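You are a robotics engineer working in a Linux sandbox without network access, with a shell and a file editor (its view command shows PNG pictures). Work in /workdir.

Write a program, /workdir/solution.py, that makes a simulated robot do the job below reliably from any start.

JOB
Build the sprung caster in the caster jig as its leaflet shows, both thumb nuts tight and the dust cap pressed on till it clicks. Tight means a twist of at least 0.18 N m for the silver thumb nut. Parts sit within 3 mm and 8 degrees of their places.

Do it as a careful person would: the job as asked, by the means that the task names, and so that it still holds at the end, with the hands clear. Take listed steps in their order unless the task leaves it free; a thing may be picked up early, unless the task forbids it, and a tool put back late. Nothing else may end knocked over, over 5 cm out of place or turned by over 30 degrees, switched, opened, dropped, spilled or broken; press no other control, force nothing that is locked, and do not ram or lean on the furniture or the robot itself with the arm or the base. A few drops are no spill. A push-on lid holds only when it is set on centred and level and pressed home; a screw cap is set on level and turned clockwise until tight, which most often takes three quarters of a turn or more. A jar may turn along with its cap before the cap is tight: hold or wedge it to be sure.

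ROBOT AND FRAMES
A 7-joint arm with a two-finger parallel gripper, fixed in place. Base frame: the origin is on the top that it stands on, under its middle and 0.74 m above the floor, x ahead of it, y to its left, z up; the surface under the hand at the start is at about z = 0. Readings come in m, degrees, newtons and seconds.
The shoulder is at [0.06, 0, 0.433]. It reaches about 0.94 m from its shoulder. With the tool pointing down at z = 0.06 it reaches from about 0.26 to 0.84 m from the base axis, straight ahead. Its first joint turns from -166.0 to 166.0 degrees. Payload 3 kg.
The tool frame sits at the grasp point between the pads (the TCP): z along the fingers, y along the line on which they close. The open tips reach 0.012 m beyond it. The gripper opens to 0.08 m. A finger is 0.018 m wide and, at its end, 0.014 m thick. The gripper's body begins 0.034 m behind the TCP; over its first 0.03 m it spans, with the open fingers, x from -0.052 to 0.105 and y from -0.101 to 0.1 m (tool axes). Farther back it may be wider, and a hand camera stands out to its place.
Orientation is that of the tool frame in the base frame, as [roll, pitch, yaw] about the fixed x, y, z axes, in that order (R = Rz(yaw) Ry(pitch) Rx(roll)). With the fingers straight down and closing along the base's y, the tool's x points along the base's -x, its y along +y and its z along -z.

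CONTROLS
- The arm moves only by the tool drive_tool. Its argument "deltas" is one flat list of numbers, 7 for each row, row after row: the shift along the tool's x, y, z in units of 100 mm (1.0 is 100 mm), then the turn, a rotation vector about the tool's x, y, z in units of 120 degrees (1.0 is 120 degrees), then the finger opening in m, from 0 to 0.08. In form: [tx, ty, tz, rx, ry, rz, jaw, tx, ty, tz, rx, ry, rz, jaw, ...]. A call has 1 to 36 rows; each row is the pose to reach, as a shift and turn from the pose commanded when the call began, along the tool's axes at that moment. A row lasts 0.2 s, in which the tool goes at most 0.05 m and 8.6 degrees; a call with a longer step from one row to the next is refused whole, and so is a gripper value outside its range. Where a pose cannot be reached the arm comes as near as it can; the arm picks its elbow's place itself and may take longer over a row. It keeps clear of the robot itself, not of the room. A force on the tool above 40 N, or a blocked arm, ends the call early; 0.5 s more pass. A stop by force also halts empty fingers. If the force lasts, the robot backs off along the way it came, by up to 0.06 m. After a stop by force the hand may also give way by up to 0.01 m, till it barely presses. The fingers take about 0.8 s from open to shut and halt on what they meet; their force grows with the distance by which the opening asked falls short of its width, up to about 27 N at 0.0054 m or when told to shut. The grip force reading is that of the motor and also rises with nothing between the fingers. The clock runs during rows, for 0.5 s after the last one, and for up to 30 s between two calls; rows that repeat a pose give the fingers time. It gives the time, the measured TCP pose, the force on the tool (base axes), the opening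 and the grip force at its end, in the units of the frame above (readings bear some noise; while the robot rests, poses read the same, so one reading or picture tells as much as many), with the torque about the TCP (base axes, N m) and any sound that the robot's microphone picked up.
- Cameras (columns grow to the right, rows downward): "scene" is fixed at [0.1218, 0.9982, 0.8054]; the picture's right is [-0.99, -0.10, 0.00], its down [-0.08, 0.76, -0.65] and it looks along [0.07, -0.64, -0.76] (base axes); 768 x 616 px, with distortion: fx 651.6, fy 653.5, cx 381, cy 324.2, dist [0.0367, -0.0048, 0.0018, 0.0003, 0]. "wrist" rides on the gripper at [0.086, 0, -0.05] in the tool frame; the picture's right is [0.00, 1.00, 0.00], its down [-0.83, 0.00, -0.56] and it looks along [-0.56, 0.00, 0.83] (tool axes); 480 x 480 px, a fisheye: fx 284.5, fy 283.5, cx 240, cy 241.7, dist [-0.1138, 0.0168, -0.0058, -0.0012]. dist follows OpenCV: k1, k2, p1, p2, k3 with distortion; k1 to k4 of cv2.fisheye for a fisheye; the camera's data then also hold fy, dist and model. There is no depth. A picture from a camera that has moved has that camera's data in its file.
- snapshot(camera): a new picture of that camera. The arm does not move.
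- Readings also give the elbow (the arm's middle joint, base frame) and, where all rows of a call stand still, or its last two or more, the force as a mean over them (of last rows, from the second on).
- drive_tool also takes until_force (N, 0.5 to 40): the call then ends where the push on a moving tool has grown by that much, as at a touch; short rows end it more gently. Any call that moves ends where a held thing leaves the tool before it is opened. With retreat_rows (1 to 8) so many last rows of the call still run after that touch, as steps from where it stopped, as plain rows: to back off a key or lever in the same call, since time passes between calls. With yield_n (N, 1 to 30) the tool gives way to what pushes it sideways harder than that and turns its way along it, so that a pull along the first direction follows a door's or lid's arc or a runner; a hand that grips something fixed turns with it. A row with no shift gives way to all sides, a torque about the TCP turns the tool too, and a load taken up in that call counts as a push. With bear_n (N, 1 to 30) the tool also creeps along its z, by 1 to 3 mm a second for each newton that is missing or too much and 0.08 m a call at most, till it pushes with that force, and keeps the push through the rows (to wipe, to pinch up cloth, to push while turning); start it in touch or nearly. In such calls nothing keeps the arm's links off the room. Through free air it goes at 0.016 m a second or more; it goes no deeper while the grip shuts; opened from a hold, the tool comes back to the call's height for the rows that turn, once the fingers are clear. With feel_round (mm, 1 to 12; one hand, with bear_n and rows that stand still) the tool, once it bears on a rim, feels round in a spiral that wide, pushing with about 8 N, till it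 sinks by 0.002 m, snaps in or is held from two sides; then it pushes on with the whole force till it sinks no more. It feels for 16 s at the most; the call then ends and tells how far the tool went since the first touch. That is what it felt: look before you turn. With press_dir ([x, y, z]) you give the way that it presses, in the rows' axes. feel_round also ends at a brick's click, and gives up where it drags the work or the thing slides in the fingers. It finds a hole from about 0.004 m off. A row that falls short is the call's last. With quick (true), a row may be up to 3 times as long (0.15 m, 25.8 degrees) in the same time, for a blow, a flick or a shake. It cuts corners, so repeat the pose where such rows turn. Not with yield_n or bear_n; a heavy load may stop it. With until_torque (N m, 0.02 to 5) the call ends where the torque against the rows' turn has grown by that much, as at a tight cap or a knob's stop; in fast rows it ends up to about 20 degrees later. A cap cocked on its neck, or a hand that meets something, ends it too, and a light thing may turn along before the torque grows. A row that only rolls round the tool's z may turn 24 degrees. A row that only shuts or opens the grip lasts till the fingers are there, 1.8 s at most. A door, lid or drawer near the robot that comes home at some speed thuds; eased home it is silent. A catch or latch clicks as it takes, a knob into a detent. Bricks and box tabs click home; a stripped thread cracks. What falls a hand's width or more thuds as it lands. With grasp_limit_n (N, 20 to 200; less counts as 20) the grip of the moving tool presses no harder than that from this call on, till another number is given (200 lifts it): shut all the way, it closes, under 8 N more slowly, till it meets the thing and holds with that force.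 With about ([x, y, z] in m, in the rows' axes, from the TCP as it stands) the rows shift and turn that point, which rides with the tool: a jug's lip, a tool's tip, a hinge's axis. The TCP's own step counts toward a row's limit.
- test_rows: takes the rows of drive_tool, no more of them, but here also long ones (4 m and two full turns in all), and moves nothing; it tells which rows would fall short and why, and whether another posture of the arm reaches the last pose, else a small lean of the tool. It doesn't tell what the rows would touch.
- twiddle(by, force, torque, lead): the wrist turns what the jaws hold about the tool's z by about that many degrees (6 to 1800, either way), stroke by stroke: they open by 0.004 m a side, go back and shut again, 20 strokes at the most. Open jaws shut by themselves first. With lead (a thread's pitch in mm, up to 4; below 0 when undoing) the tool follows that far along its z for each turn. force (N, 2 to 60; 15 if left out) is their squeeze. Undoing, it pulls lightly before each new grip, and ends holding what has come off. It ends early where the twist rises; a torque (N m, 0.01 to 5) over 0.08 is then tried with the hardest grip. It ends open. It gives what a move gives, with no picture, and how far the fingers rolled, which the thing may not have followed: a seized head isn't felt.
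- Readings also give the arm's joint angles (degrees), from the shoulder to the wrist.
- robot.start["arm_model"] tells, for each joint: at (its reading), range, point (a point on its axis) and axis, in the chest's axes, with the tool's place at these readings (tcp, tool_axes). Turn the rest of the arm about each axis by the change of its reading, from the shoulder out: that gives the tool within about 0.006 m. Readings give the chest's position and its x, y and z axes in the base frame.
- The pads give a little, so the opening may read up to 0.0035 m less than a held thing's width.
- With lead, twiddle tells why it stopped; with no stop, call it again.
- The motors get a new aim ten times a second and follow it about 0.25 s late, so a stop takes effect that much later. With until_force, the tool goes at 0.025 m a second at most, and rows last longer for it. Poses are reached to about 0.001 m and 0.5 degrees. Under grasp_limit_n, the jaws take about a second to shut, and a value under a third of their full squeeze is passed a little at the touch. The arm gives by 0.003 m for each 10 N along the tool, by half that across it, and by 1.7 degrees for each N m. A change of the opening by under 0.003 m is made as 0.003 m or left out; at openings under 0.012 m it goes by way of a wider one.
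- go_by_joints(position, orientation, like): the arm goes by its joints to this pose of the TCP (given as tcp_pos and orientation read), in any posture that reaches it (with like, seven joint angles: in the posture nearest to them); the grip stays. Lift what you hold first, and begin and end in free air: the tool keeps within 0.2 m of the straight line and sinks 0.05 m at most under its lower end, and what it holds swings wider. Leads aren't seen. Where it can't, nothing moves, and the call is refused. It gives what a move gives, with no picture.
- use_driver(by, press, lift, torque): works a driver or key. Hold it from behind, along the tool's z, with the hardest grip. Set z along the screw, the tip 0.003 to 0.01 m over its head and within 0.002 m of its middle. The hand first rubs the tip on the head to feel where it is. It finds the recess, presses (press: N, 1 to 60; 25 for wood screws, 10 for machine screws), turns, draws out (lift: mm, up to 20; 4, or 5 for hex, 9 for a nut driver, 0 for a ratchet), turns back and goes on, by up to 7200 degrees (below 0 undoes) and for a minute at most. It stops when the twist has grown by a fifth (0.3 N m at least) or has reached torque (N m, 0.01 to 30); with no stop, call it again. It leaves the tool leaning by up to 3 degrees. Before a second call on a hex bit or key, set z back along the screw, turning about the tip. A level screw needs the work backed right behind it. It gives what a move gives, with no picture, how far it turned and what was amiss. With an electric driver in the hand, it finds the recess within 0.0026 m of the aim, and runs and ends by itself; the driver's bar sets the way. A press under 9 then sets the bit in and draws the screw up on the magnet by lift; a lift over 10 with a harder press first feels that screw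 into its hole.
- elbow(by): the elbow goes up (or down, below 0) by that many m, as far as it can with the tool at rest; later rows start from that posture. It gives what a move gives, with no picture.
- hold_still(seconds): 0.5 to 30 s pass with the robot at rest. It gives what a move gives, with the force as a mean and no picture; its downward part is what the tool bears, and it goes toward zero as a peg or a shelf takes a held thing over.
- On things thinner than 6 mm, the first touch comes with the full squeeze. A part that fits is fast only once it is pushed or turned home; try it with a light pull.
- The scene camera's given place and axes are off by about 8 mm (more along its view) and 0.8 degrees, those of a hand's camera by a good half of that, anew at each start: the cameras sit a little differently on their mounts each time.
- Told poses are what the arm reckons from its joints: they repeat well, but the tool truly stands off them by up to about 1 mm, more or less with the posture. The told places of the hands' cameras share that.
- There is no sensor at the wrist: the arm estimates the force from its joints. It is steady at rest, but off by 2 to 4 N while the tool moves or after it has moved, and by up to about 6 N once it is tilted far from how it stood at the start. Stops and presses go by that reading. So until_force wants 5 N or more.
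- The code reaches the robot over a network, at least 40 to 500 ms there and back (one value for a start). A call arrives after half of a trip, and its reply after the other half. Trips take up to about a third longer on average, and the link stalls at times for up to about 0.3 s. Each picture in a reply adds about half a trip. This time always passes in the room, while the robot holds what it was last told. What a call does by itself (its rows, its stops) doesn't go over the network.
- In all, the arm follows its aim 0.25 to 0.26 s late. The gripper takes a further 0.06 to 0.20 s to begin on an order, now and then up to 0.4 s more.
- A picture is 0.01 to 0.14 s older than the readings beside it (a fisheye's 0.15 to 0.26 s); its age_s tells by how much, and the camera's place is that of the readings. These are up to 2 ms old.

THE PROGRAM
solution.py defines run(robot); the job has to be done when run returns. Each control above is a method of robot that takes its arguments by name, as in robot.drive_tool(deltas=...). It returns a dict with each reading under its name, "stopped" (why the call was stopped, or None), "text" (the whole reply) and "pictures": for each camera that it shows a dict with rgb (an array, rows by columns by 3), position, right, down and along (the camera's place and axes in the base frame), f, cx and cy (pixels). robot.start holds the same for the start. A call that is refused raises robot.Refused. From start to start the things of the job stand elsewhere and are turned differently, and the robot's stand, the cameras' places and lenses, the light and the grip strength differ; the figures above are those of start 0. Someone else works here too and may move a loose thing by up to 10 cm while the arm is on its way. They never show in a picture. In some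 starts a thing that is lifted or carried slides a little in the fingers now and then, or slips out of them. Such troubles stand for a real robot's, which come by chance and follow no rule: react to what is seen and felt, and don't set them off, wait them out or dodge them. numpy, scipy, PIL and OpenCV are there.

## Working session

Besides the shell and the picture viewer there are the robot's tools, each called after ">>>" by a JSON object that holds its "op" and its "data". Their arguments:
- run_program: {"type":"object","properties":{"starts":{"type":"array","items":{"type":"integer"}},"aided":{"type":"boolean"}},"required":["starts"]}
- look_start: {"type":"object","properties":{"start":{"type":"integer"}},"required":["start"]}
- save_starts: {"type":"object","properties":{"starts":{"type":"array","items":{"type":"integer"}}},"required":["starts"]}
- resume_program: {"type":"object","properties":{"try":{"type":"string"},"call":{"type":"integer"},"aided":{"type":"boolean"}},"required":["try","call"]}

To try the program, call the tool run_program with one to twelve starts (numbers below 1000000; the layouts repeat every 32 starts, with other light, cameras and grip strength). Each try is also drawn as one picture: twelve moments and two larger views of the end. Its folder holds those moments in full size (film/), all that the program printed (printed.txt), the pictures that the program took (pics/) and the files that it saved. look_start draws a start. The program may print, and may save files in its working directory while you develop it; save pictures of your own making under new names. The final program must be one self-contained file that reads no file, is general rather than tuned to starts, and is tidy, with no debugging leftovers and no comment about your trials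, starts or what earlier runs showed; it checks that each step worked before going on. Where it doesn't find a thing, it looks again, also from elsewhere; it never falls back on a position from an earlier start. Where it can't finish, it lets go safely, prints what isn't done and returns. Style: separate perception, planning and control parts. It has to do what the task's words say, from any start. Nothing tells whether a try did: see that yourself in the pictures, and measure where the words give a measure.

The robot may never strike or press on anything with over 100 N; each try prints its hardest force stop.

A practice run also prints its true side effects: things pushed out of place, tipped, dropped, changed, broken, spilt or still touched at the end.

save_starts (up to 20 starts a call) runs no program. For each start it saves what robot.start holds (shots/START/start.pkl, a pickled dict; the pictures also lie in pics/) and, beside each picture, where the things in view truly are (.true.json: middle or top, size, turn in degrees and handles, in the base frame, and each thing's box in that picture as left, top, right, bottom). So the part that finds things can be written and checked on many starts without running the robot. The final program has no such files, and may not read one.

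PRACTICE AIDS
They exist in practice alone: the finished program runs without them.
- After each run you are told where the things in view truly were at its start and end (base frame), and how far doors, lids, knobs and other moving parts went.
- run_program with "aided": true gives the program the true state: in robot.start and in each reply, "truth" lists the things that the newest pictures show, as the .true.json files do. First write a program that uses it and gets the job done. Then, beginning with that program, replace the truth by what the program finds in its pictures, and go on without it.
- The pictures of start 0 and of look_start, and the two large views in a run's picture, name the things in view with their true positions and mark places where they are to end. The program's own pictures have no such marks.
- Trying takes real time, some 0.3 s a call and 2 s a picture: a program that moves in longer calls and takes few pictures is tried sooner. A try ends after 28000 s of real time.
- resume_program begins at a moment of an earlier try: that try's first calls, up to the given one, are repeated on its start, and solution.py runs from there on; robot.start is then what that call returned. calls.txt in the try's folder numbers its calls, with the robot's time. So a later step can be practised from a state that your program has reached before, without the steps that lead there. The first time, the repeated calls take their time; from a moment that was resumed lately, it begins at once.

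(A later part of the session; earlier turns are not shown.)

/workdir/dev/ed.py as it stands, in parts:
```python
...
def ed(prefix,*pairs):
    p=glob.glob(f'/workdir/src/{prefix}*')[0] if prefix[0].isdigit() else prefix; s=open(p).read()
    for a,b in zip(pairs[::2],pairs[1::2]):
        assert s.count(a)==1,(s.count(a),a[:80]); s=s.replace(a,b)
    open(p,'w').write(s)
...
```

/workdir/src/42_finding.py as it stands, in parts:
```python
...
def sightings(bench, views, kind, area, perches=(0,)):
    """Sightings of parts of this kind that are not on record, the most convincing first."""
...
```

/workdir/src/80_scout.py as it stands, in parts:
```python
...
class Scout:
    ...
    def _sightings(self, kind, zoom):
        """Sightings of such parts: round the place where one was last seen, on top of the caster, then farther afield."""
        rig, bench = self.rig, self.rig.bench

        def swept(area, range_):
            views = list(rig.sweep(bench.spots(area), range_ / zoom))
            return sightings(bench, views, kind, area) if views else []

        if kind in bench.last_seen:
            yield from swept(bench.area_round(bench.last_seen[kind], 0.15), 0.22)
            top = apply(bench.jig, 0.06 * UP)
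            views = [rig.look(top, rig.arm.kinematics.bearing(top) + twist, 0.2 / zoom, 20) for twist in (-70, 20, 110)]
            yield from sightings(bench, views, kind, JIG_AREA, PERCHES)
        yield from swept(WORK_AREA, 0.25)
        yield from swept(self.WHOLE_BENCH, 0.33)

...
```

```bash
cd /workdir; cat src/85_handler.py src/90_job.py
```

```text
# =============================================================================
# Control: handling the parts
# =============================================================================

class Handler:
    """Takes parts, sets them down, puts them into their seats and fastens them."""

    THREAD_PITCH, TIGHT_TORQUE = 1.25, 0.25

    def __init__(self, rig):
        self.rig, self.arm = rig, rig.arm
        self.grip, self.support = None, 0.0
        self.target, self.short = None, 0.0

    def _move(self, target, speed, **options):
        """A move that has to go through."""
        stop = self.arm.move(target, speed, **options)
        if stop:
            raise Setback(f"the hand was held up: {stop}")

    def _rise(self):
        arm = self.arm
        way = way_in(arm.aim)
        arm.move(moved(arm.aim, way * 0.02), 0.04)
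        arm.move(moved(arm.aim, way * (HOVER - 0.02)), rest=2)

    def _descend(self, tool, gently):
        """Bring the open fingers down to this pose; a light touch just before it does no harm."""
        arm, way = self.arm, way_in(tool)
        self._move(moved(tool, way * 0.03), 0.1, rest=1)
        rows = line(arm.aim, moved(tool, way * 0.008), 0.025)
        stop = arm.drive(rows + line(rows[-1], tool, 0.006 if gently else 0.02) + [tool] * 2, until_force=10)
        lag = (tool - arm.tool)[:3, 3]
        if stop and np.linalg.norm(lag) > 0.0025:
            raise Setback(f"the hand was held up: {stop}")
        if not stop and np.linalg.norm(lag) > 0.0012:
            arm.move(moved(tool, lag), 0.005, rest=1, until_force=6)

    def _close(self, grip):
        if abs(self.arm.grip(0) - grip.width) > 0.004:
            raise Setback(f"the fingers closed to {self.arm.width / MM:.1f} mm instead of {grip.width / MM:.1f}")

    def _open_and_rise(self, opening):
        self.arm.grip(opening)
        self._rise()

    def _check_hold(self):
        """Make sure that the part is still between the fingers. If not, open them, lest they have closed on something else."""
        rig = self.rig
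        if rig.held is not None and self.arm.width < self.grip.width - 0.004:
            thing = rig.held
            self.release()
            rig.bench.lose(thing, thing.middle)
            raise Slip(f"the {thing.kind} has slipped out of the fingers")

    def _follow(self, thing, views):
        views.append(self.rig.bench.focus(self.rig.snap(), thing.middle))
        if not track(thing, views):
            thing.steady = False
            raise Setback(f"the {thing.kind} is not where it was")

    def grasp(self, thing, grip, views):
        """Close the fingers on the part. Tells whether the hand could get to it at all."""
        rig, arm, tool = self.rig, self.arm, thing.pose @ grip.tool
        self.grip, arm.jaw = grip, grip.wide
        if not rig.travel(moved(tool, way_in(tool) * HOVER), onward=[tool]):
            return False
        self._follow(thing, views)
        tool = pose((thing.pose @ grip.tool)[:3, 3], tool[:3, :3]) if grip.style == "rough" else thing.pose @ grip.tool
        try:
            self._descend(moved(tool, -UP * SINK.get(thing.kind, 0)), gently=grip.style == "rough" or thing.kind in SINK)
            self._follow(thing, views)
            self._close(grip)
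        except Setback:
            thing.steady = False
            thing.failed_grips.append(tool)
            self._open_and_rise(grip.wide)
            raise
        in_hand = inverse(arm.tool) @ thing.pose
        centred = shift(y=-apply(in_hand, grip.tool[:3, 3])[1]) @ in_hand
        rig.held, view = thing, rig.bench.focus(rig.snap(), thing.middle)
        rig.in_hand, self.support = track_in_hand(thing.shape, view, centred, (1, 1, 0.1, 0.5, 0.3, 1.5))
        return True

    def lift(self):
        """Raise the part, by way of a step aside if something hangs over it."""
        rig, arm, thing = self.rig, self.arm, self.rig.held
        rig.bench.empty_holders.add(thing.holder)
        thing.holder, thing.failed_grips = None, []
        aside = rig.obstacles().way_out(arm.aim, rig.opening, rig.load())
        if aside is not None:
            arm.move(moved(arm.aim, (aside - arm.aim)[2, 3] * UP), 0.02)
            arm.move(aside, 0.02, until_force=10)
        self._rise()
        self._check_hold()

    def release(self):
        """Let go and draw the hand clear, with the wrist turned well back from its stops."""
        rig, arm = self.rig, self.arm
        rig.held.pose, rig.held = arm.tool @ rig.in_hand, None
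        self._open_and_rise(self.grip.loose)
        wrist = np.degrees(arm.joints[6])
        if not -185 < wrist < 95:
            rig.travel(arm.aim @ turn("z", np.clip(wrist, -150, 60) - wrist))

    def _look_at_load(self):
        """Take a picture and renew from it how the part sits in the fingers."""
        rig = self.rig
        self._check_hold()
        view, shape = rig.snap(), rig.held.shape
        rig.in_hand, support = track_in_hand(shape, view, rig.in_hand, (0.3, 0.3, 1.5, 0.3, 0.7, 0.3))
        if support < 0.75 * self.support:
            slid, support_if_slid = slid_in_hand(shape, view, rig.in_hand)
            rig.in_hand = slid if support_if_slid > support + 0.15 else rig.in_hand
        return view.behind(shape, view.tool @ rig.in_hand)

    def park(self, goals):
        """Stand the part on the bench, at the first of the goals that the hand can get to."""
        rig, arm = self.rig, self.arm

        def tool(height):
            return moved(target @ inverse(rig.in_hand), height * UP)

        for target, short in goals[:8]:
            if rig.travel(tool(HOVER), onward=[tool(short)]):
                self._look_at_load()
                self._move(tool(0.006), 0.06, rest=1)
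                arm.move(tool(short or -0.002), 0.004, until_force=6)
                self._check_hold()
                rig.held.steady = False
                return self.release()
        raise Setback("there is no way to a free place")

    def haul(self, board, haul):
        """Pull a board along by its peg or rail. Tells whether the hand could get to that at all."""
        rig, arm, tool = self.rig, self.arm, board.pose @ haul.grip.tool
        way = [moved(tool, step) for step in haul.shifts]
        arm.jaw = haul.grip.wide
        if not rig.travel(moved(tool, way_in(tool) * HOVER), onward=way):
            return False
        rig.bench.hauled_from.setdefault(board.kind, board.pose)
        try:
            self._descend(tool, gently=True)
            self._close(haul.grip)
            arm.drive([row for a, b in zip(way, way[1:]) for row in line(a, b, 0.02)] + way[-1:] * 2, until_force=26)
            rig.bench.move_board(board, haul.motions[np.argmin(distance(haul.shifts, (arm.tool - tool)[:3, 3]))])
        finally:
            self._open_and_rise(haul.grip.wide)
        return True

    def _seat_tool(self, seat, gap):
        """The tool's pose with the part that far out of its seat."""
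        home, way = self.rig.bench.home(seat)
        return moved(home @ self.target @ inverse(self.rig.in_hand), way * gap)

    def _gap(self, seat):
        home, way = self.rig.bench.home(seat)
        return float((self.arm.tool @ self.rig.in_hand - home)[:3, 3] @ way)

    def _line_up(self, seat, goals):
        """Bring the part in front of its seat, and measure both from there."""
        rig = self.rig
        for self.target, self.short in goals[:8]:
            if rig.travel(self._seat_tool(seat, seat.lead + 0.012), onward=[self._seat_tool(seat, self.short)]):
                view = self._look_at_load()
                if seat.host != "crown":
                    track_assembly(rig.bench, view, seat)
                return self._move(self._seat_tool(seat, seat.lead + 0.002), 0.03, rest=1)
        raise Setback(f"there is no way to the {seat.name}'s seat")

    def push(self, seat):
        """Slide the part in, slowly wherever it may touch. Tells whether it got as far as it should."""
        bottom = self.short or seat.bottom
        legs = [(seat.lead - 0.005, 0.004), (bottom + 0.004, 0.01), (bottom - (0.001 if self.short else seat.play), 0.003)]
        for gap, speed in legs:
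            if gap < self._gap(seat) and self.arm.move(self._seat_tool(seat, gap), speed, until_force=seat.force):
                break
        self._check_hold()
        return self._gap(seat) < bottom + 0.003

    def _feel(self, seat):
        """With the part resting on a rim, feel round for the way in. Tells whether the part sank; it then counts as lined up."""
        rig, arm, before = self.rig, self.arm, self._gap(seat)
        arm.drive([arm.aim] * 3, bear_n=8, feel_round=3, press_dir=(-rig.bench.home(seat)[1] @ arm.aim[:3, :3]).tolist())
        self._check_hold()
        if self._gap(seat) > before - 0.002:
            return False
        rig.in_hand = inverse(arm.tool) @ self._seat_tool(seat, self._gap(seat)) @ rig.in_hand
        return True

    def insert(self, seat, goals):
        try:
            for _ in range(3):
                self._line_up(seat, goals)
                if self.push(seat) or (self._feel(seat) and self.push(seat)):
                    return
                self.arm.move(self._seat_tool(seat, seat.lead + 0.012), 0.03)
            raise Setback(f"the {seat.name} jams")
        finally:
            self._check_hold()

    def tamp(self, tools):
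        """Press a ring down, with the fingers astride its stud. Returns how far it then stands out."""
        arm = self.arm
        arm.jaw = 0.02
        tool = next((tool for tool in tools[:6] if self.rig.travel(moved(tool, HOVER * UP), onward=[tool])), None)
        if tool is None:
            return 0.0
        try:
            self._move(moved(tool, (self.short + 0.003) * UP), 0.05, rest=1)
            arm.grip(0.0105)
            for force in (10, 20):
                arm.move(moved(tool, -0.008 * UP), 0.004, until_force=force)
                if arm.tool[2, 3] < tool[2, 3] + 0.001:
                    break
            return arm.tool[2, 3] - tool[2, 3]
        finally:
            self._open_and_rise(0.02)

    def _tighten(self):
        """Turn the nut a little at a time with the hardest grip. Returns the twist that it has stood up to at least twice."""
        arm = self.arm
        arm.jaw, wrist, twists = arm.width, np.degrees(arm.joints[6]), []
        arm.move(arm.aim @ turn("z", min(wrist, 50) - wrist))
        arm.grip(0)
        for _ in range(6):
            arm.drive([arm.aim @ turn("z", angle) for angle in (1, 2, 3)])
            twists.append(arm.twisting)
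        arm.grip(self.grip.loose)
        return arm.twisting - sorted(twists)[1]

    def screw(self, seat):
        """Run the nut down and tighten it. Tells whether it is tight."""
        arm = self.arm
        for _ in range(6):
            before = arm.tool[2, 3]
            arm.act("twiddle", by=720, force=25, torque=0.22, lead=self.THREAD_PITCH)
            if (arm.reading["stopped"] or before - arm.tool[2, 3] < 0.001) and self._tighten() > self.TIGHT_TORQUE:
                return True
        return False

    def press(self, seat):
        """Press the cap on, harder and harder. Tells whether it clicked."""
        arm = self.arm
        for force in (14, 20, 28):
            arm.move(self._seat_tool(seat, self._gap(seat) - 0.01), 0.004, until_force=force)
            if arm.clicked:
                return True
        return False

    def put_down(self, seat):
        """Set down whatever the hand still holds."""
        rig = self.rig
        self._check_hold()
        if rig.held is not None:
            self.park(GripPlanner(self.arm.kinematics, rig.bench, rig.held, seat).resting_places(self.grip))

    def let_go_here(self):
        """As a last resort, lower the held part until it rests on something and let go."""
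        arm = self.arm
        room = self.rig.obstacles().headroom(arm.aim, self.rig.opening, BARE, self.rig.load())[0]
        arm.move(moved(arm.aim, -UP * max(room - 0.01, 0)), 0.025, until_force=6)
        arm.move(moved(arm.aim, -UP * 0.015), 0.004, until_force=6)
        self.release()


# =============================================================================
# The job
# =============================================================================

class Job:
    """Builds the caster, seat after seat."""

    def __init__(self, robot):
        self.rig = Rig(robot)
        self.kinematics = self.rig.arm.kinematics
        self.scout, self.handler = Scout(self.rig), Handler(self.rig)

    @property
    def bench(self):
        return self.rig.bench

    def _planner(self, thing):
        seat = next(seat for seat in self.bench.open_seats() if seat.kind == thing.kind)
        return GripPlanner(self.kinematics, self.bench, thing, seat)

    def _pick_up(self, thing, views, plans):
        """Lift the part by the first of the plans that the arm can follow. Returns that plan, or None."""
        for plan in islice(plans, 6):
            thing.pose = plan.where
            if self.handler.grasp(thing, plan.grip, views):
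                self.handler.lift()
                return plan
        return None

    def _park(self, thing, views, plans):
        plan = self._pick_up(thing, views, plans)
        if plan is not None:
            self.handler.park(plan.goals)
        return plan is not None

    def _put_aside(self, thing):
        """Move a part that isn't needed yet to a free place. Tells whether that was done."""
        views = self.scout.inspect(thing)
        planner = self._planner(thing)
        return bool(views) and (self._park(thing, views, planner.by_parking()) or self._park(thing, views, planner.by_rough_grip()))

    def _clear_round(self, point, wanted):
        """Move away one of the parts that lie near the point, to make room for handling the wanted one."""
        if not any(self._put_aside(other) for other in self.bench.parts_near(point, 0.25) if other is not wanted):
            self.bench.doubt(wanted)
            raise Setback(f"the hand has no room to handle the {wanted.kind}")

    def _haul(self, board, hauls):
        if not any(self.handler.haul(board, haul) for haul in hauls[:40:5]):
            return False
        self.scout.inspect_board(board)
        return True

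    def _make_way(self, thing, views):
        """Do one thing toward getting at a part that no proper grip can reach."""
        board = self.bench.board_under(thing)
        if board is not None and self._haul(board, HaulPlanner(self.kinematics, self.bench, board).uncovering(thing)):
            return
        if not self._park(thing, views, self._planner(thing).by_rough_grip()):
            self._clear_round(thing.middle, thing)

    def _insert(self, thing, seat, plan):
        """Put the held part into its seat. One that slips out in line with the seat may have got there all the same."""
        try:
            self.handler.insert(seat, plan.goals)
        except Slip:
            home, way = self.bench.home(seat)
            if np.linalg.norm(np.cross(thing.middle - apply(home, thing.shape.middle), way)) > 0.01:
                raise
            self.bench.things.append(thing)

    def _fasten(self, thing, seat):
        """Do what the part needs once it is in its seat, and let go. Tells whether that worked."""
        handler = self.handler
        fasten = {"nut": handler.screw, "cap": handler.press}.get(seat.kind)
        fast = fasten is None or (self.rig.held is not None and fasten(seat))
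        if self.rig.held is not None:
            handler.release()
        if seat.top:
            return abs(handler.tamp(GripPlanner(self.kinematics, self.bench, thing, seat).tamping_tools())) < Scout.HOME
        return fast

    def _fit(self, thing, seat, plan):
        """Put the held part into its seat and see that it is home; grip it and try again if it is not."""
        self.rig.arm.clicked = False
        self._insert(thing, seat, plan)
        for _ in range(4):
            fast = self._fasten(thing, seat)
            home, views = self.scout.check(thing, seat)
            if fast and home:
                thing.seat = seat
                return
            thing.pose = thing.pose @ self.handler.target
            if self.handler.short or not self.handler.grasp(thing, plan.grip, views):
                break
            self.handler.push(seat)
        lifts_off = seat.way[2] and seat.kind != "nut"
        raise (Setback if lifts_off else Impasse)(f"the {seat.name} doesn't go home")

    def fill(self, seat):
        upset = False
        for _ in range(12):
            try:
                self.handler.put_down(seat)
                if upset or seat.host == "crown":
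                    self.scout.inspect_host(seat)
                thing, views = self.scout.locate(seat.kind)
                planner, upset = self._planner(thing), False
                plan = self._pick_up(thing, views, planner.direct())
                if plan is not None:
                    return self._fit(thing, seat, plan)
                if planner.seat_is_blocked:
                    self._clear_round(self.bench.home(seat)[0][:3, 3], thing)
                elif not self._park(thing, views, planner.by_parking()):
                    self._make_way(thing, views)
            except Setback as setback:
                print(f"{seat.name}: {setback}")
                upset = True
        raise Impasse(f"the {seat.name} could not be fitted")

    def clear_jig(self):
        """Move away the parts beside the jig that the growing caster would shut in."""
        for thing in self.bench.parts_near(self.bench.jig[:3, 3], 0.2):
            last_seat = [seat for seat in SEATS if seat.kind == thing.kind][-1]
            later = GripPlanner(self.kinematics, self.bench.foreseen(last_seat), thing, last_seat)
            try:
                if later.difficulty > self._planner(thing).difficulty + 2.5:
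                    self._put_aside(thing)
            except Setback as setback:
                print(f"{thing.kind}: {setback}")
                self.handler.put_down(last_seat)

    def put_boards_back(self):
        """Return the boards that were pulled far out of their places. Tells whether none is left so."""
        for _ in range(4):
            planners = [HaulPlanner(self.kinematics, self.bench, b) for b in self.bench.boards() if b.kind in self.bench.hauled_from]
            astray = [planner for planner in planners if planner.is_astray]
            if not astray:
                return True
            try:
                self._haul(astray[0].board, astray[0].returning())
            except Setback as setback:
                print(f"{astray[0].board.kind}: {setback}")
                self.scout.survey()
        return False

    def build(self):
        self.scout.find_jig()
        self.scout.survey()
        self.clear_jig()
        for seat in SEATS:
            self.fill(seat)
            boards_back = self.put_boards_back()
        if not boards_back:
            raise Setback("a kitting board is still out of its place")

    def stand_down(self):
        """Leave the hand empty and well above the bench."""
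        arm = self.rig.arm
        try:
            if self.rig.held is not None:
                self.handler.put_down(self._planner(self.rig.held).seat)
        except Setback:
            if self.rig.held is not None:
                self.handler.let_go_here()
        arm.move(moved(arm.aim, UP * max(0.22 - arm.aim[2, 3], 0)), rest=2)


def run(robot):
    job = Job(robot)
    try:
        job.build()
        print("The caster is built.")
    except (Setback, Impasse, robot.Refused) as reason:
        left = SEATS if job.bench is None else job.bench.open_seats()
        print(f"Not finished: {reason}. Not fitted: {', '.join(seat.name for seat in left) or 'nothing'}.")
    finally:
        job.stand_down()
```

```bash
cd /workdir; cat src/70_arm.py src/75_rig.py; cat dev/header.txt; cat dev/ed.py
```

```text
# =============================================================================
# Control: moving the arm and the gripper
# =============================================================================

class Setback(Exception):
    """A step didn't work, but may be tried again."""


class Slip(Setback):
    """The part has left the fingers."""


class Impasse(Exception):
    """To go on would do harm."""


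class Arm:
    """The robot's controls in terms of poses in the base frame."""

    MAX_ROWS = 36

    def __init__(self, robot):
        self.robot = robot
        self.kinematics = Kinematics(robot.start)
        self.clicked = False
        self._note(robot.start)
        self.aim = self.tool
        self.jaw = float(np.clip(self.width, 0, 0.08))

    def _note(self, reading):
        self.reading = reading
        self.tool = measured_pose(reading)
        self.width = reading["gripper_width"]
        self.force = np.array(reading["wrist_force"])
        self.twisting = float(self.tool[:3, 2] @ reading["moment"])
        self.joints = np.radians(reading["joint angles"])
        self.clicked |= any(sound in str(reading.get("heard")) for sound in ("snap", "click"))
        return reading

    def act(self, control, **arguments):
        """Call a control that moves the arm by itself."""
        reading = self._note(getattr(self.robot, control)(**arguments))
        self.aim = self.tool
        return reading

    def picture(self, camera):
        return self.robot.snapshot(camera=camera)["pictures"][camera]

    def _deltas(self, path):
        deltas, turned = [], np.zeros(3)
        for step in (inverse(self.aim) @ p for p in path):
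            short_way = rotation_vector(step)
            turned = min((short_way, short_way - 360 * unit(short_way)), key=lambda way: distance(way, turned))
            deltas += [*(step[:3, 3] * 10), *(turned / 120), self.jaw]
        return [float(value) for value in deltas]

    def drive(self, path, **options):
        """Go through these poses, one a row. Returns why the arm stopped early, or None."""
        for first in range(0, len(path), self.MAX_ROWS):
            rows = path[first:first + self.MAX_ROWS]
            reading = self._note(self.robot.drive_tool(deltas=self._deltas(rows), **options))
            gap = inverse(rows[-1]) @ self.tool
            astray = np.linalg.norm(gap[:3, 3]) > 0.012 or np.linalg.norm(rotation_vector(gap)) > 4
            if reading["stopped"] or astray or "bear_n" in options:
                self.aim = self.tool
                return reading["stopped"] or ("fell short" if astray and "bear_n" not in options else None)
            self.aim = rows[-1]
        return None

    def can_drive(self, path):
        """Ask the robot whether it would get through these poses."""
        picked = np.unique(np.linspace(0, len(path) - 1, min(len(path), 30)).round().astype(int))
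        try:
            reply = self.robot.test_rows(deltas=self._deltas([path[k] for k in picked]))
        except self.robot.Refused:
            return True
        return "would fall short" not in reply["text"]

    def go_by_joints(self, tool, joints):
        """Go to this pose with these joint angles. Tells whether the robot found a way."""
        orientation = Rotation.from_matrix(tool[:3, :3]).as_euler("xyz", degrees=True)
        try:
            self.act("go_by_joints", position=tool[:3, 3].tolist(), orientation=orientation.tolist(), like=np.degrees(joints).tolist())
        except self.robot.Refused:
            return False
        return True

    def move(self, target, speed=0.15, rest=0, **options):
        return self.drive(line(self.aim, target, speed) + [target] * rest, **options)

    def grip(self, opening, **options):
        """Set the fingers' opening and wait for them."""
        self.jaw = float(np.clip(opening, 0, 0.08))
        self.drive([self.aim] * 3, **options)
        return self.width


class Rig:
    """The arm with its cameras, moving about the bench without touching anything."""

    def __init__(self, robot):
        self.arm = Arm(robot)
        self.router = Router(self.arm.kinematics)
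        self.correction = np.eye(4)
        self.bench = None
        self.held, self.in_hand = None, None

    @property
    def opening(self):
        return max(self.arm.jaw, self.arm.width)

    def obstacles(self):
        return Obstacles(self.bench, (self.held,))

    def headroom(self, tools):
        return self.obstacles().headroom(tools, self.opening, WIDE, self.load())

    def load(self):
        return None if self.held is None else apply(self.in_hand, self.held.shape.points)

    def snap(self):
        """A picture from where the hand is."""
        view = hand_view(self.arm.picture("wrist"), self.arm.tool, self.arm.width, self.correction)
        if self.bench is not None:
            view.blockers += self.bench.blockers()
        return view

    def _sway_is_clear(self, joints, rise=0.0):
        """Tell whether the hand would keep clear while the arm went straight to these joint angles, all raised so."""
        swaying = self.arm.kinematics.chain(np.linspace(self.arm.joints, joints, 13))[0]
        return np.isfinite(swaying).all() and self.headroom(moved(swaying, rise * UP)).min() > 0.01

    def _straighten(self, may_rise):
        """Bring the elbow and the wrist back to their plain posture if they have wandered. Tells whether the posture changed."""
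        arm, kinematics = self.arm, self.arm.kinematics
        here, caught = kinematics.solve(arm.aim)[0], False
        for rise in (0, 0.04, 0.08, 0.14) if may_rise else (0,):
            plain = kinematics.solve(moved(arm.aim, rise * UP))[0]
            if not (np.abs(plain - arm.joints)[[2, 4]] > np.radians([15, 30] if may_rise else [25, 50])).any():
                continue
            caught = may_rise
            if self._sway_is_clear(here, rise):
                if rise:
                    arm.move(moved(arm.aim, rise * UP), rest=1)
                if not arm.go_by_joints(arm.tool, plain) and not (may_rise and self._unwind()):
                    arm.act("elbow", by=0.3)
                return True
        return caught and self._unwind()

    def _unwind(self):
        """Free an arm that is caught in an odd posture by going to the middle of its range. Tells whether that worked."""
        arm, kinematics = self.arm, self.arm.kinematics
        aloft = kinematics.aloft(kinematics.bearing(arm.tool[:3, 3]))
        plain = kinematics.solve(aloft)[0]
        while not (self._sway_is_clear(plain) and arm.go_by_joints(aloft, plain)):
            if arm.aim[2, 3] > 0.3 or arm.move(moved(arm.aim, 0.05 * UP), rest=1):
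                return False
        return True

    def _follow(self, path):
        """Drive along the rows: briskly in the open, slowly and ready for a touch wherever things are near."""
        arm = self.arm
        near = self.obstacles().headroom([arm.aim, *path], self.opening, BRISK, self.load()) < 0
        for careful, steps in groupby(zip(near[:-1] | near[1:], path), key=lambda step: step[0]):
            rows = [row for _, row in steps]
            stop = arm.drive(rows + rows[-1:] * 2, **{"until_force": 15} if careful else {})
            if stop:
                raise Setback(f"the arm stopped on its way: {stop}")

    def _forearm_has_room(self, onward):
        """Tell whether the arm could go through these poses in the posture that it has now."""
        arm = self.arm
        shifts = np.reshape([(tool - arm.aim)[:3, 3] for tool in onward], (-1, 1, 3))
        return self.obstacles().forearm_is_clear(arm.kinematics, np.tile(arm.joints, (len(shifts), 1)), FAIR, shifts).all()

    def travel(self, goal, onward=()):
        """Go to the goal, if there is a clear way from which the arm could also go onward. Tells whether it is ready to."""
        arm = self.arm
        if self.held is None:
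            self._straighten(may_rise=False)
        for last_try in (False, True):
            paths = list(islice(self.router.routes(self.obstacles(), arm.aim, goal, self.opening, self.load()), 3))
            path = next((path for path in paths if arm.can_drive(path + list(onward))), None)
            if path is not None:
                self._follow(path)
                if not onward or self._forearm_has_room(onward):
                    return True
            if last_try or not paths or not self._straighten(may_rise=True):
                return False

    def look(self, point, facing=None, range_=0.17, slant=10.0):
        """A picture of the point from the best place that the hand can get to."""
        facing = heading(-self.arm.aim[:3, 0]) if facing is None else facing
        for tool in self.router.viewpoints(self.obstacles(), point, facing, range_, slant, self.opening)[:10]:
            if self.travel(tool):
                return self.snap()
        raise Setback("there is no place to look from")

    def sweep(self, points, range_):
        """Pictures, one after the other, that between them show nearly all of these points."""
        enough = 0.01 * len(points)
        while len(points) > enough:
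            lookouts = self.router.lookouts(self.obstacles(), self.arm.aim, points, range_, self.opening)
            seen = next((seen for tool, seen in lookouts[:10] if seen.sum() > enough / 2 and self.travel(tool)), None)
            if seen is None:
                return
            points = points[~seen]
            yield self.snap()

    def calibrate(self):
        """Look at the jig from several sides, to learn its pose and how the hand's camera sits. Tells whether that worked."""
        top = apply(self.bench.jig, [0, 0, JIG_TOP * MM])
        bearing = self.arm.kinematics.bearing(top)
        views = []
        for twist, pitch, slant, range_ in ((0, 0, 20, 0.2), (-70, -15, 40, 0.19), (-70, 25, 0, 0.17), (0, 25, 10, 0.16),
                                            (20, -15, 45, 0.2), (80, 20, 5, 0.17), (120, 0, 25, 0.18)):
            tool = looking_at(top, bearing + twist, pitch, slant, range_)
            if self.headroom(tool)[0] > 0 and self.travel(tool):
                views.append(self.snap())
        if len(views) < 4:
            return False
        correction, jig, support = calibrate(views, self.bench.jig)
        if support > 0.5:
            self.correction, self.bench.jig = correction, jig
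        return support > 0.5
"""Builds the sprung caster in the caster jig, in the order of its leaflet.

Perception lays shapes of the jig, the boards and the parts on the edges in the cameras' pictures.
Planning chooses grips, routes and places to look from over a height map of the bench.
Control takes each part to its seat, feels it home and looks at the result before it goes on.
"""

import glob
def ed(prefix,*pairs):
    p=glob.glob(f'/workdir/src/{prefix}*')[0] if prefix[0].isdigit() else prefix; s=open(p).read()
    for a,b in zip(pairs[::2],pairs[1::2]):
        assert s.count(a)==1,(s.count(a),a[:80]); s=s.replace(a,b)
    open(p,'w').write(s)
def cut(prefix,first,last,new):
    """replace from the start of `first` up to (not including) `last`; last=None: to the end"""
    p=glob.glob(f'/workdir/src/{prefix}*')[0]; s=open(p).read(); assert s.count(first)==1,first
    i=s.index(first); j=len(s) if last is None else s.index(last,i+1); open(p,'w').write(s[:i]+new+s[j:])
```

```bash
cd /workdir/dev; python - <<'E'
from ed import *
ed('80',"""            yield from sightings(bench, views, kind, JIG_AREA, PERCHES)
""","""            yield from (s for s in sightings(bench, views, kind, JIG_AREA, PERCHES) if s.merit > 0.55)
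""")
E
cat ../src/40_bench.py; cat ../src/60_routes.py
```

```text
# =============================================================================
# What is known about the bench
# =============================================================================

class Thing:
    """A thing on the bench. It is "steady" when it is known to rest squarely, on the floor or in its holder."""

    def __init__(self, kind, where, steady=True, holder=None):
        self.kind, self.pose, self.steady, self.holder = kind, where, steady, holder
        self.shape = SHAPES[kind]
        self.seat = None
        self.failed_grips = []

    @property
    def middle(self):
        return apply(self.pose, self.shape.middle)


class Bench:
    """The jig, the furniture round it and the things found so far."""

    def __init__(self, jig):
        self.jig = jig
        self.things = []
        self.colour = None
        self.empty_holders = set()
        self.last_seen = {}
        self.hauled_from = {}
        self.doubted = []

    def loose(self, kind):
        return [t for t in self.things if t.kind == kind and t.seat is None]

    def fitted(self):
        return [t for t in self.things if t.seat is not None]

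    def open_seats(self):
        return [seat for seat in SEATS if all(t.seat is not seat for t in self.things)]

    def missing(self, kind):
        """How many parts of this kind are still needed but not known to lie anywhere."""
        return sum(seat.kind == kind for seat in self.open_seats()) - len(self.loose(kind))

    def lose(self, thing, point):
        """Strike a part off the record, to be looked for round that point."""
        self.things.remove(thing)
        self.empty_holders.add(thing.holder)
        self.last_seen[thing.kind] = point

    def is_doubted(self, thing):
        return any(distance(thing.middle, point) < 0.015 for point in self.doubted)

    def doubt(self, thing):
        """Have another part looked for, in case this troublesome one is something else."""
        if thing.holder is None and not self.is_doubted(thing):
            self.doubted.append(thing.middle)
            self.lose(thing, thing.middle)

    def move_board(self, board, motion):
        for thing in self.riders(board) + [board]:
            thing.pose = motion @ thing.pose

    def pose_of(self, name):
        """The pose of the jig or of the part in the named seat; while that seat is empty, the pose that it will have."""
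        if name == "jig":
            return self.jig
        seat = next(seat for seat in SEATS if seat.name == name)
        return next((t.pose for t in self.things if t.seat is seat), self.home(seat)[0])

    def home(self, seat):
        """The pose of a part in this seat, and the direction from which it comes in."""
        host = self.pose_of(seat.host)
        return host @ seat.place, host[:3, :3] @ seat.way

    def boards(self):
        return [t for t in self.things if t.kind in KIT]

    def riders(self, board):
        """The parts that lie on this board."""
        size = board.shape.points.max(0)[:2]
        parts = [t for t in self.things if t.seat is None and t.kind not in (*KIT, "leaflet")]
        return [t for t in parts if (np.abs(apply(inverse(board.pose), t.middle)[:2]) < size).all()]

    def board_under(self, thing):
        return next((board for board in self.boards() if thing in self.riders(board)), None)

    def emptied_pegs(self, kind):
        """The board, and the place on it, of each peg from which a part of this kind has gone."""
        return [(board, place) for board in self.loose("wide board") for k, (part, place) in enumerate(KIT[board.kind])
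                if part == kind and (board.kind, k) in self.empty_holders
                and all(distance(t.middle, apply(board.pose, place[:3, 3])) > 0.005 for t in self.loose(kind))]

    def parts_near(self, point, reach):
        """The parts within reach of the point that lie about outside the boards' holders, the nearest first."""
        parts = [t for t in self.things if t.seat is None and t.holder is None and t.kind not in (*KIT, "leaflet")]
        return sorted((t for t in parts if distance(t.middle, point) < reach), key=lambda t: distance(t.middle, point))

    def foreseen(self, seat):
        """The bench as it will be when it is this seat's turn."""
        future = Bench(self.jig)
        used_up = {s.kind for s in SEATS} - {s.kind for s in SEATS[SEATS.index(seat):]}
        future.things = [t for t in self.things if t.seat is not None or t.kind not in used_up]
        for earlier in SEATS[len(self.fitted()):SEATS.index(seat)]:
            part = Thing(earlier.kind, future.home(earlier)[0])
            part.seat = earlier
            future.things.append(part)
        return future

    def leaflet_poses(self):
        """Where the leaflet stands or, while it hasn't been seen, the foremost places where it might."""
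        guesses = [self.jig @ shift(x, 0.3) @ turn("z", a) for x in (-0.03, 0.12) for a in (-12, 12)]
        return [t.pose for t in self.loose("leaflet")] or guesses

    def floor(self, places):
        """The height of the bench, a board or the jig under these places."""
        places = np.asarray(places, float)
        height = np.zeros(places.shape[:-1])
        for shape, where in [(b.shape, b.pose) for b in self.boards()] + [(SHAPES["jig"], self.jig)]:
            size = shape.bodies[0][1].max(0)
            local = (places[..., :2] - where[:2, 3]) @ where[:2, :2]
            height = np.where((np.abs(local) <= size[:2]).all(-1), size[2], height)
        return height

    def within(self, area, points):
        x, y, _ = np.moveaxis(apply(inverse(self.jig), points), -1, 0)
        return (area[0] < x) & (x < area[1]) & (area[2] < y) & (y < area[3])

    def spots(self, area, spacing=0.025):
        """Points on the floor all over an area of the jig's frame (x0, x1, y0, y1), but for those under furniture."""
        x0, x1, y0, y1 = area
        grid = np.stack(np.meshgrid(np.arange(x0, x1, spacing), np.arange(max(y0, BENCH_FRONT), y1, spacing), [0]), -1)
        points = apply(self.jig, grid.reshape(-1, 3))
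        points[:, 2] = self.floor(points) + 0.005
        for shape, where in self.blockers():
            local = apply(inverse(where), points)
            points = points[~shape.hides(local, 100 * UP, -0.005)]
        return points

    def area_round(self, point, half_size):
        x, y, _ = apply(inverse(self.jig), point)
        return x - half_size, x + half_size, y - half_size, y + half_size

    def focus(self, view, point):
        """The view, for use on what lies at this point: from now on the things round that count as blockers."""
        near = [(t.shape, t.pose) for t in self.things if t.kind != "leaflet"] + [(SHAPES["jig"], self.jig)]
        near = [(shape, where) for shape, where in near if distance(apply(where, shape.middle), point) < shape.radius + 0.1]
        view.blockers += [(shape, where) for shape, where in near if not shape.contains(apply(inverse(where), point))]
        return view

    def scenery(self, on_caster):
        """The shape and pose of all that is known, and whether parts are to be looked for on top of it."""
        things = [(t.shape, t.pose, t.kind in KIT or (on_caster and t.seat is not None)) for t in self.things]
        return things + [(SHAPES["jig"], self.jig, True), (FIXTURE_SHAPE, self.jig, False), (STAND_SHAPE, np.eye(4), False)]

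    def solids(self, without=()):
        """The shape and pose of all that may be touched, and by how much it may be larger than it is thought to be."""
        solids = [(t.shape, t.pose, 0.0) for t in self.things if t.kind != "leaflet" and t not in without]
        solids += [(SHAPES["leaflet"], where, 0.01) for where in self.leaflet_poses()]
        return solids + [(SHAPES["jig"], self.jig, 0.0), (FIXTURE_SHAPE, self.jig, 0.002), (WALL_SHAPE, self.jig, 0.004),
                         (STAND_SHAPE, np.eye(4), 0.004)]

    def blockers(self):
        """Large things that may stand in the way of a look."""
        leaflets = [(t.shape, t.pose) for t in self.loose("leaflet")]
        return [(FIXTURE_SHAPE, self.jig), (STAND_SHAPE, np.eye(4))] + leaflets


FIXTURE_SHAPE, WALL_SHAPE, STAND_SHAPE = block_shape(FIXTURES), block_shape(WALLS), block_shape(STAND)


class Relief:
    """A map of how high things stand on the bench, each widened by "side" and raised by "up"; what hangs above the ceiling is left out."""

    CORNER, CELLS = np.array([-750, -800, 0]) * MM, np.array([1400, 1350])

    def __init__(self, jig, solids, side=0.0, up=0.0, ceiling=np.inf):
        self.from_base = pose(-self.CORNER) @ inverse(jig)
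        self.height = np.full(self.CELLS, up, np.float32)
        for shape, where, doubt in solids:
            for window, lowest, top in self._stamps(shape, (self.from_base @ where).tobytes(), side + doubt, up + doubt):
                if lowest < ceiling:
                    np.maximum(self.height[window], top, out=self.height[window])

    @staticmethod
    @lru_cache(200)
    def _stamps(shape, packed_pose, side, up):
        """For each of the shape's bodies: the cells under it, how low it reaches and its height over those cells."""
        stamps = []
        for planes, corners in Shape().add(shape, np.frombuffer(packed_pose).reshape(4, 4)).bodies:
            limits = np.array([corners[:, :2].min(0) - side, corners[:, :2].max(0) + side + MM]) / MM
            window = tuple(slice(*ends) for ends in np.clip(limits.astype(int), 0, Relief.CELLS).T)
            x, y = ((ticks + 0.5) * MM for ticks in np.ogrid[window])
            top, bottom = np.full((x.size, y.size), np.inf), -np.inf
            for a, b, c, offset in planes:
                level = offset + np.hypot(side * np.hypot(a, b), up * c) - a * x - b * y
                if c > -1e-4:
                    top = np.minimum(top, level / max(c, 1e-4))
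                else:
                    bottom = np.maximum(bottom, level / c)
            stamps.append((window, corners[:, 2].min(), np.where(top >= bottom, top, 0).astype(np.float32)))
        return stamps

    def _height_at(self, x, y):
        column, row = (np.clip((v / MM).astype(np.int32), 0, count - 1) for v, count in zip((x, y), self.CELLS))
        return self.height.take(column * self.CELLS[1] + row)

    def under(self, points):
        """The height under each point."""
        x, y, _ = np.moveaxis(apply(self.from_base, points), -1, 0)
        return self._height_at(x, y)

    def headroom(self, poses, points):
        """For each pose of a body that is given by points, how far it could sink before it touched something."""
        maps = (self.from_base @ np.reshape(poses, (-1, 4, 4)))[:, :3].astype(np.float32)
        points = np.vstack([points.T, np.ones(len(points))]).astype(np.float32)
        room = np.empty(len(maps))
        for first in range(0, len(maps), 50):
            x, y, z = np.moveaxis(maps[first:first + 50] @ points, 1, 0)
            room[first:first + 50] = (z - self._height_at(x, y)).min(1)
        return room


# =============================================================================
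# Planning: routes and places to look from
# =============================================================================

ROW_TIME, ROW_TURN = 0.2, 8.0
CAMERA_PLACE, CAMERA_TILT = np.array([0.086, 0.0, -0.05]), 34.2


def line(start, end, speed):
    """The rows of a straight move."""
    turning = np.linalg.norm(rotation_vector(inverse(start) @ end)) / ROW_TURN
    count = int(np.ceil(max(distance(start[:3, 3], end[:3, 3]) / (speed * ROW_TIME), turning, 1) - 1e-6))
    return [between(start, end, (k + 1) / count) for k in range(count)]


def looking_at(point, facing, pitch, slant, range_):
    """The tool's pose from which the camera sees the point that far off, slant degrees from straight down."""
    hand = hand_pose((0, 0, 0), facing, pitch)
    sight = apply(turn("z", facing) @ turn("y", -slant), -UP)
    return pose(np.asarray(point) - range_ * sight - apply(hand, CAMERA_PLACE)) @ hand


def in_sight(bench, tool, points, farthest):
    """Which of the points the hand's camera would show well: from above, not too far off and with nothing in front."""
    camera = tool @ pose(CAMERA_PLACE) @ turn("y", -CAMERA_TILT)
    sight = apply(inverse(camera), points)
    length = np.linalg.norm(sight, axis=1)
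    seen = (sight[:, 2] > 0.72 * length) & (sight[:, 0] > -0.22 * length) & (length < farthest)
    seen &= camera[2, 3] - points[:, 2] > 0.75 * length
    for shape, where in bench.blockers():
        seen[seen] = ~shape.hides(apply(inverse(where), points[seen]), apply(inverse(where), camera[:3, 3]))
    return seen


def roof_corners(heights):
    """Where the lowest profile that bends only downward, and is nowhere under these heights, has its corners."""
    corners = [0]
    while corners[-1] < len(heights) - 1:
        ahead = heights[corners[-1] + 1:] - heights[corners[-1]]
        slopes = ahead / np.arange(1, len(ahead) + 1)
        corners.append(corners[-1] + 1 + np.flatnonzero(slopes > slopes.max() - 1e-9)[-1])
    return corners


@lru_cache(None)
def ways_to_look(range_, slant):
    """Tool poses that look at the origin, and a cost for how far each is from the wished view along x."""
    options = [(looking_at((0, 0, 0), swing, pitch, slant + flatter, range_ + farther),
                abs(swing) / 60 + abs(pitch) / 25 + flatter / 15 + farther / 0.04)
               for swing in range(-180, 180, 30) for pitch in (0, -15, 15, -30) for flatter in (0, 15, 30)
               for farther in (0, 0.04, 0.09) if -18 < CAMERA_TILT - pitch - slant - flatter < 34]
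    return np.array([tool for tool, _ in options]), np.array([cost for _, cost in options])


def cheapest(costs):
    """The indices of the finite costs, the lowest first."""
    order = np.argsort(costs, kind="stable")
    return order[np.isfinite(costs[order])]


class Router:
    """Finds ways for the hand that the arm can follow and that touch nothing."""

    SPEED = 0.2

    def __init__(self, kinematics):
        self.kinematics = kinematics

    def _polar(self, tool):
        """Radius, bearing, height, twist and lean: in these terms a straight line swings round the shoulder."""
        kin = self.kinematics
        bearing, twist = kin.bearing(tool[:3, 3]), kin.twist(tool)
        lean = rotation_vector(inverse(hand_pose((0, 0, 0), bearing + twist)) @ pose(axes=tool[:3, :3]))
        return np.array([distance(tool[:2, 3], kin.shoulder[:2]), bearing, tool[2, 3], twist, *lean])

    def _cartesian(self, polar):
        radius, bearing, height, twist = polar[:, :4].T
        tools = np.tile(hand_pose(self.kinematics.shoulder * [1, 1, 0], 0), (len(polar), 1, 1))
        facing = Rotation.from_rotvec(np.outer(bearing + twist, UP), degrees=True).as_matrix()
        tools[:, :3, :3] = facing @ tools[:, :3, :3] @ Rotation.from_rotvec(polar[:, 4:], degrees=True).as_matrix()
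        return moved(tools, np.column_stack([radius * np.cos(np.radians(bearing)), radius * np.sin(np.radians(bearing)), height]))

    def _steps(self, a, b, length, degrees):
        """Even steps from a to b in polar terms, none of which shifts or turns the hand by more than that."""
        tools = self._cartesian(np.linspace(a, b, 11))
        shifts = distance(tools[1:, :3, 3], tools[:-1, :3, 3])
        turns = Rotation.from_matrix(tools[1:, :3, :3] @ tools[:-1, :3, :3].transpose(0, 2, 1)).magnitude()
        count = int(np.ceil(10 * max(shifts.max() / length, np.degrees(turns.max()) / degrees) - 1e-6))
        return np.linspace(a, b, count + 1)[1:]

    def _over_things(self, obstacles, stops, opening, load, squeeze):
        """The corners of a way through the stops that is raised as far as it must be.

        With squeeze, it may pass things closely near its ends, which lets it leave the foot of a wall.
        """
        legs = [stops[:1]] + [self._steps(a, b, 0.01, 4) for a, b in zip(stops, stops[1:])]
        way = np.vstack(legs)
        room = obstacles.headroom(self._cartesian(way), opening, WIDE, load)
        if squeeze:
            ends = np.r_[:min(4, len(way)), -min(4, len(way)):0]
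            room[ends] = obstacles.headroom(self._cartesian(way[ends]), opening, TIGHT, load) - WIDE[1]
        heights = way[:, 2] + np.ceil(np.maximum(-room, 0) / 0.01) * 0.01
        corners = roof_corners(heights)
        way[:, 2] = np.interp(np.arange(len(way)), corners, heights[corners])
        return way[np.union1d(corners, np.cumsum([len(leg) for leg in legs]) - 1)]

    def _ways(self, obstacles, a, b, opening, load):
        """The corners of the direct way and of those through the middle of the arm's range, the lowest and plainest first."""
        detours = [[], *([[np.clip(p[0], near, far), p[1], max(p[2], low), p[3], *p[4:] * leaning] for p in (a, b)]
                         for near, far, low, leaning in ((0.33, 0.70, 0, 1), (0.36, 0.62, 0.15, 0)))]
        options = []
        for squeeze in (False, True):
            for rank, vias in enumerate(detours):
                corners = self._over_things(obstacles, np.array([a, *vias, b]), opening, load, squeeze)
                options.append((rank + 2 * squeeze + corners[:, 2].max() / 0.05, corners))
        return [corners for _, corners in sorted(options, key=lambda option: option[0])]

    def _escape(self, obstacles, start, opening, load):
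        """Stops that wind out of a tight corner and up toward the middle of the arm's range, found by random trials."""
        random, ways = np.random.default_rng(0), start[None, None]
        for _ in range(10):
            ways_so_far = ways[np.arange(80) % len(ways)]
            steps = random.uniform(-1, 1, (80, 7)) * [0.025, 6, 0.025, 8, 6, 6, 0]
            stops = ways_so_far[:, -1] + steps
            costs = np.abs(stops[:, 0] - 0.45) + np.abs(stops[:, 2] - 0.3) + np.linalg.norm(stops[:, 4:], axis=1) / 1000
            for share, margin in ((0.5, TIGHT), (0, ROOMY)):
                costs[obstacles.headroom(self._cartesian(stops - share * steps), opening, margin, load) < 0] = np.inf
            best = cheapest(costs + obstacles.strain(self.kinematics, self._cartesian(stops)) / 100)[:5]
            if len(best):
                ways = np.concatenate([ways_so_far, stops[:, None]], 1)[best]
        return ways[0]

    def routes(self, obstacles, start, goal, opening, load=None):
        """Clear ways from start to goal as rows, the most direct first."""
        a, b, found = self._polar(start), self._polar(goal), False
        for cornered in (False, True):
            lead_in = self._escape(obstacles, a, opening, load) if cornered else [a]
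            for corners in self._ways(obstacles, lead_in[-1], b, opening, load):
                stops = [*lead_in, *corners, b]
                rows = np.vstack([self._steps(p, q, self.SPEED * ROW_TIME, ROW_TURN) for p, q in zip(stops, stops[1:])] + [b])
                path = self._cartesian(rows)
                if np.isfinite(obstacles.strain(self.kinematics, path[1:] if len(path) > 1 else path)).all():
                    found = True
                    yield list(path)
            if found:
                return

    def rate_views(self, obstacles, tools, costs, opening):
        """The costs of looking from these poses, with the arm's strain added; infinite where the hand has no room."""
        costs = np.where(obstacles.headroom(tools, opening, WIDE) > 0.005, costs, np.inf)
        free = np.isfinite(costs)
        costs[free] += obstacles.strain(self.kinematics, tools[free])
        return costs

    def viewpoints(self, obstacles, point, facing, range_, slant, opening):
        """Tool poses that give a clear sight of the point, those nearest to the wished view first."""
        tools, costs = ways_to_look(range_, slant)
        tools = pose(point) @ turn("z", facing) @ tools
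        surround = point + np.vstack([np.column_stack([circle(0.015, count=6), np.zeros(6)]), [0, 0, 0]])
        sight = (tools[:, :3, :3] @ CAMERA_PLACE + tools[:, :3, 3])[:, None, None] - surround[:, None]
        rays = surround[:, None] + np.linspace(0.15, 0.9, 16)[:, None] * sight
        hidden = (rays[..., 2] < obstacles.relief(BARE).under(rays)).any(2).mean(1)
        return tools[cheapest(self.rate_views(obstacles, tools, costs + 6 * hidden, opening))]

    def lookouts(self, obstacles, start, points, range_, opening):
        """Tool poses from which many of the points show, the most rewarding first, each with those that it shows."""
        kin = self.kinematics
        aims = points[np.unique(np.round(points[:, :2] / (0.25 * range_)), axis=0, return_index=True)[1]]
        stances = ((0, 10, 10), (0, -10, 30), (70, 10, 10), (-70, 10, 10), (110, 0, 25), (-100, 0, 25))
        tools = np.array([looking_at(aim, kin.bearing(aim) + twist, pitch, slant, range_)
                          for aim in aims for twist, pitch, slant in stances])
        effort = 4 + 4 * distance(start[:3, 3], tools[:, :3, 3]) + np.abs(kin.twist(tools) - kin.twist(start)) / 100
        effort = self.rate_views(obstacles, tools, effort, opening)
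        options = [(in_sight(obstacles.bench, tools[k], points, 1.3 * range_), k) for k in cheapest(effort)]
        return [(tools[k], seen) for seen, k in sorted(options, key=lambda option: -option[0].sum() / effort[option[1]])]
```

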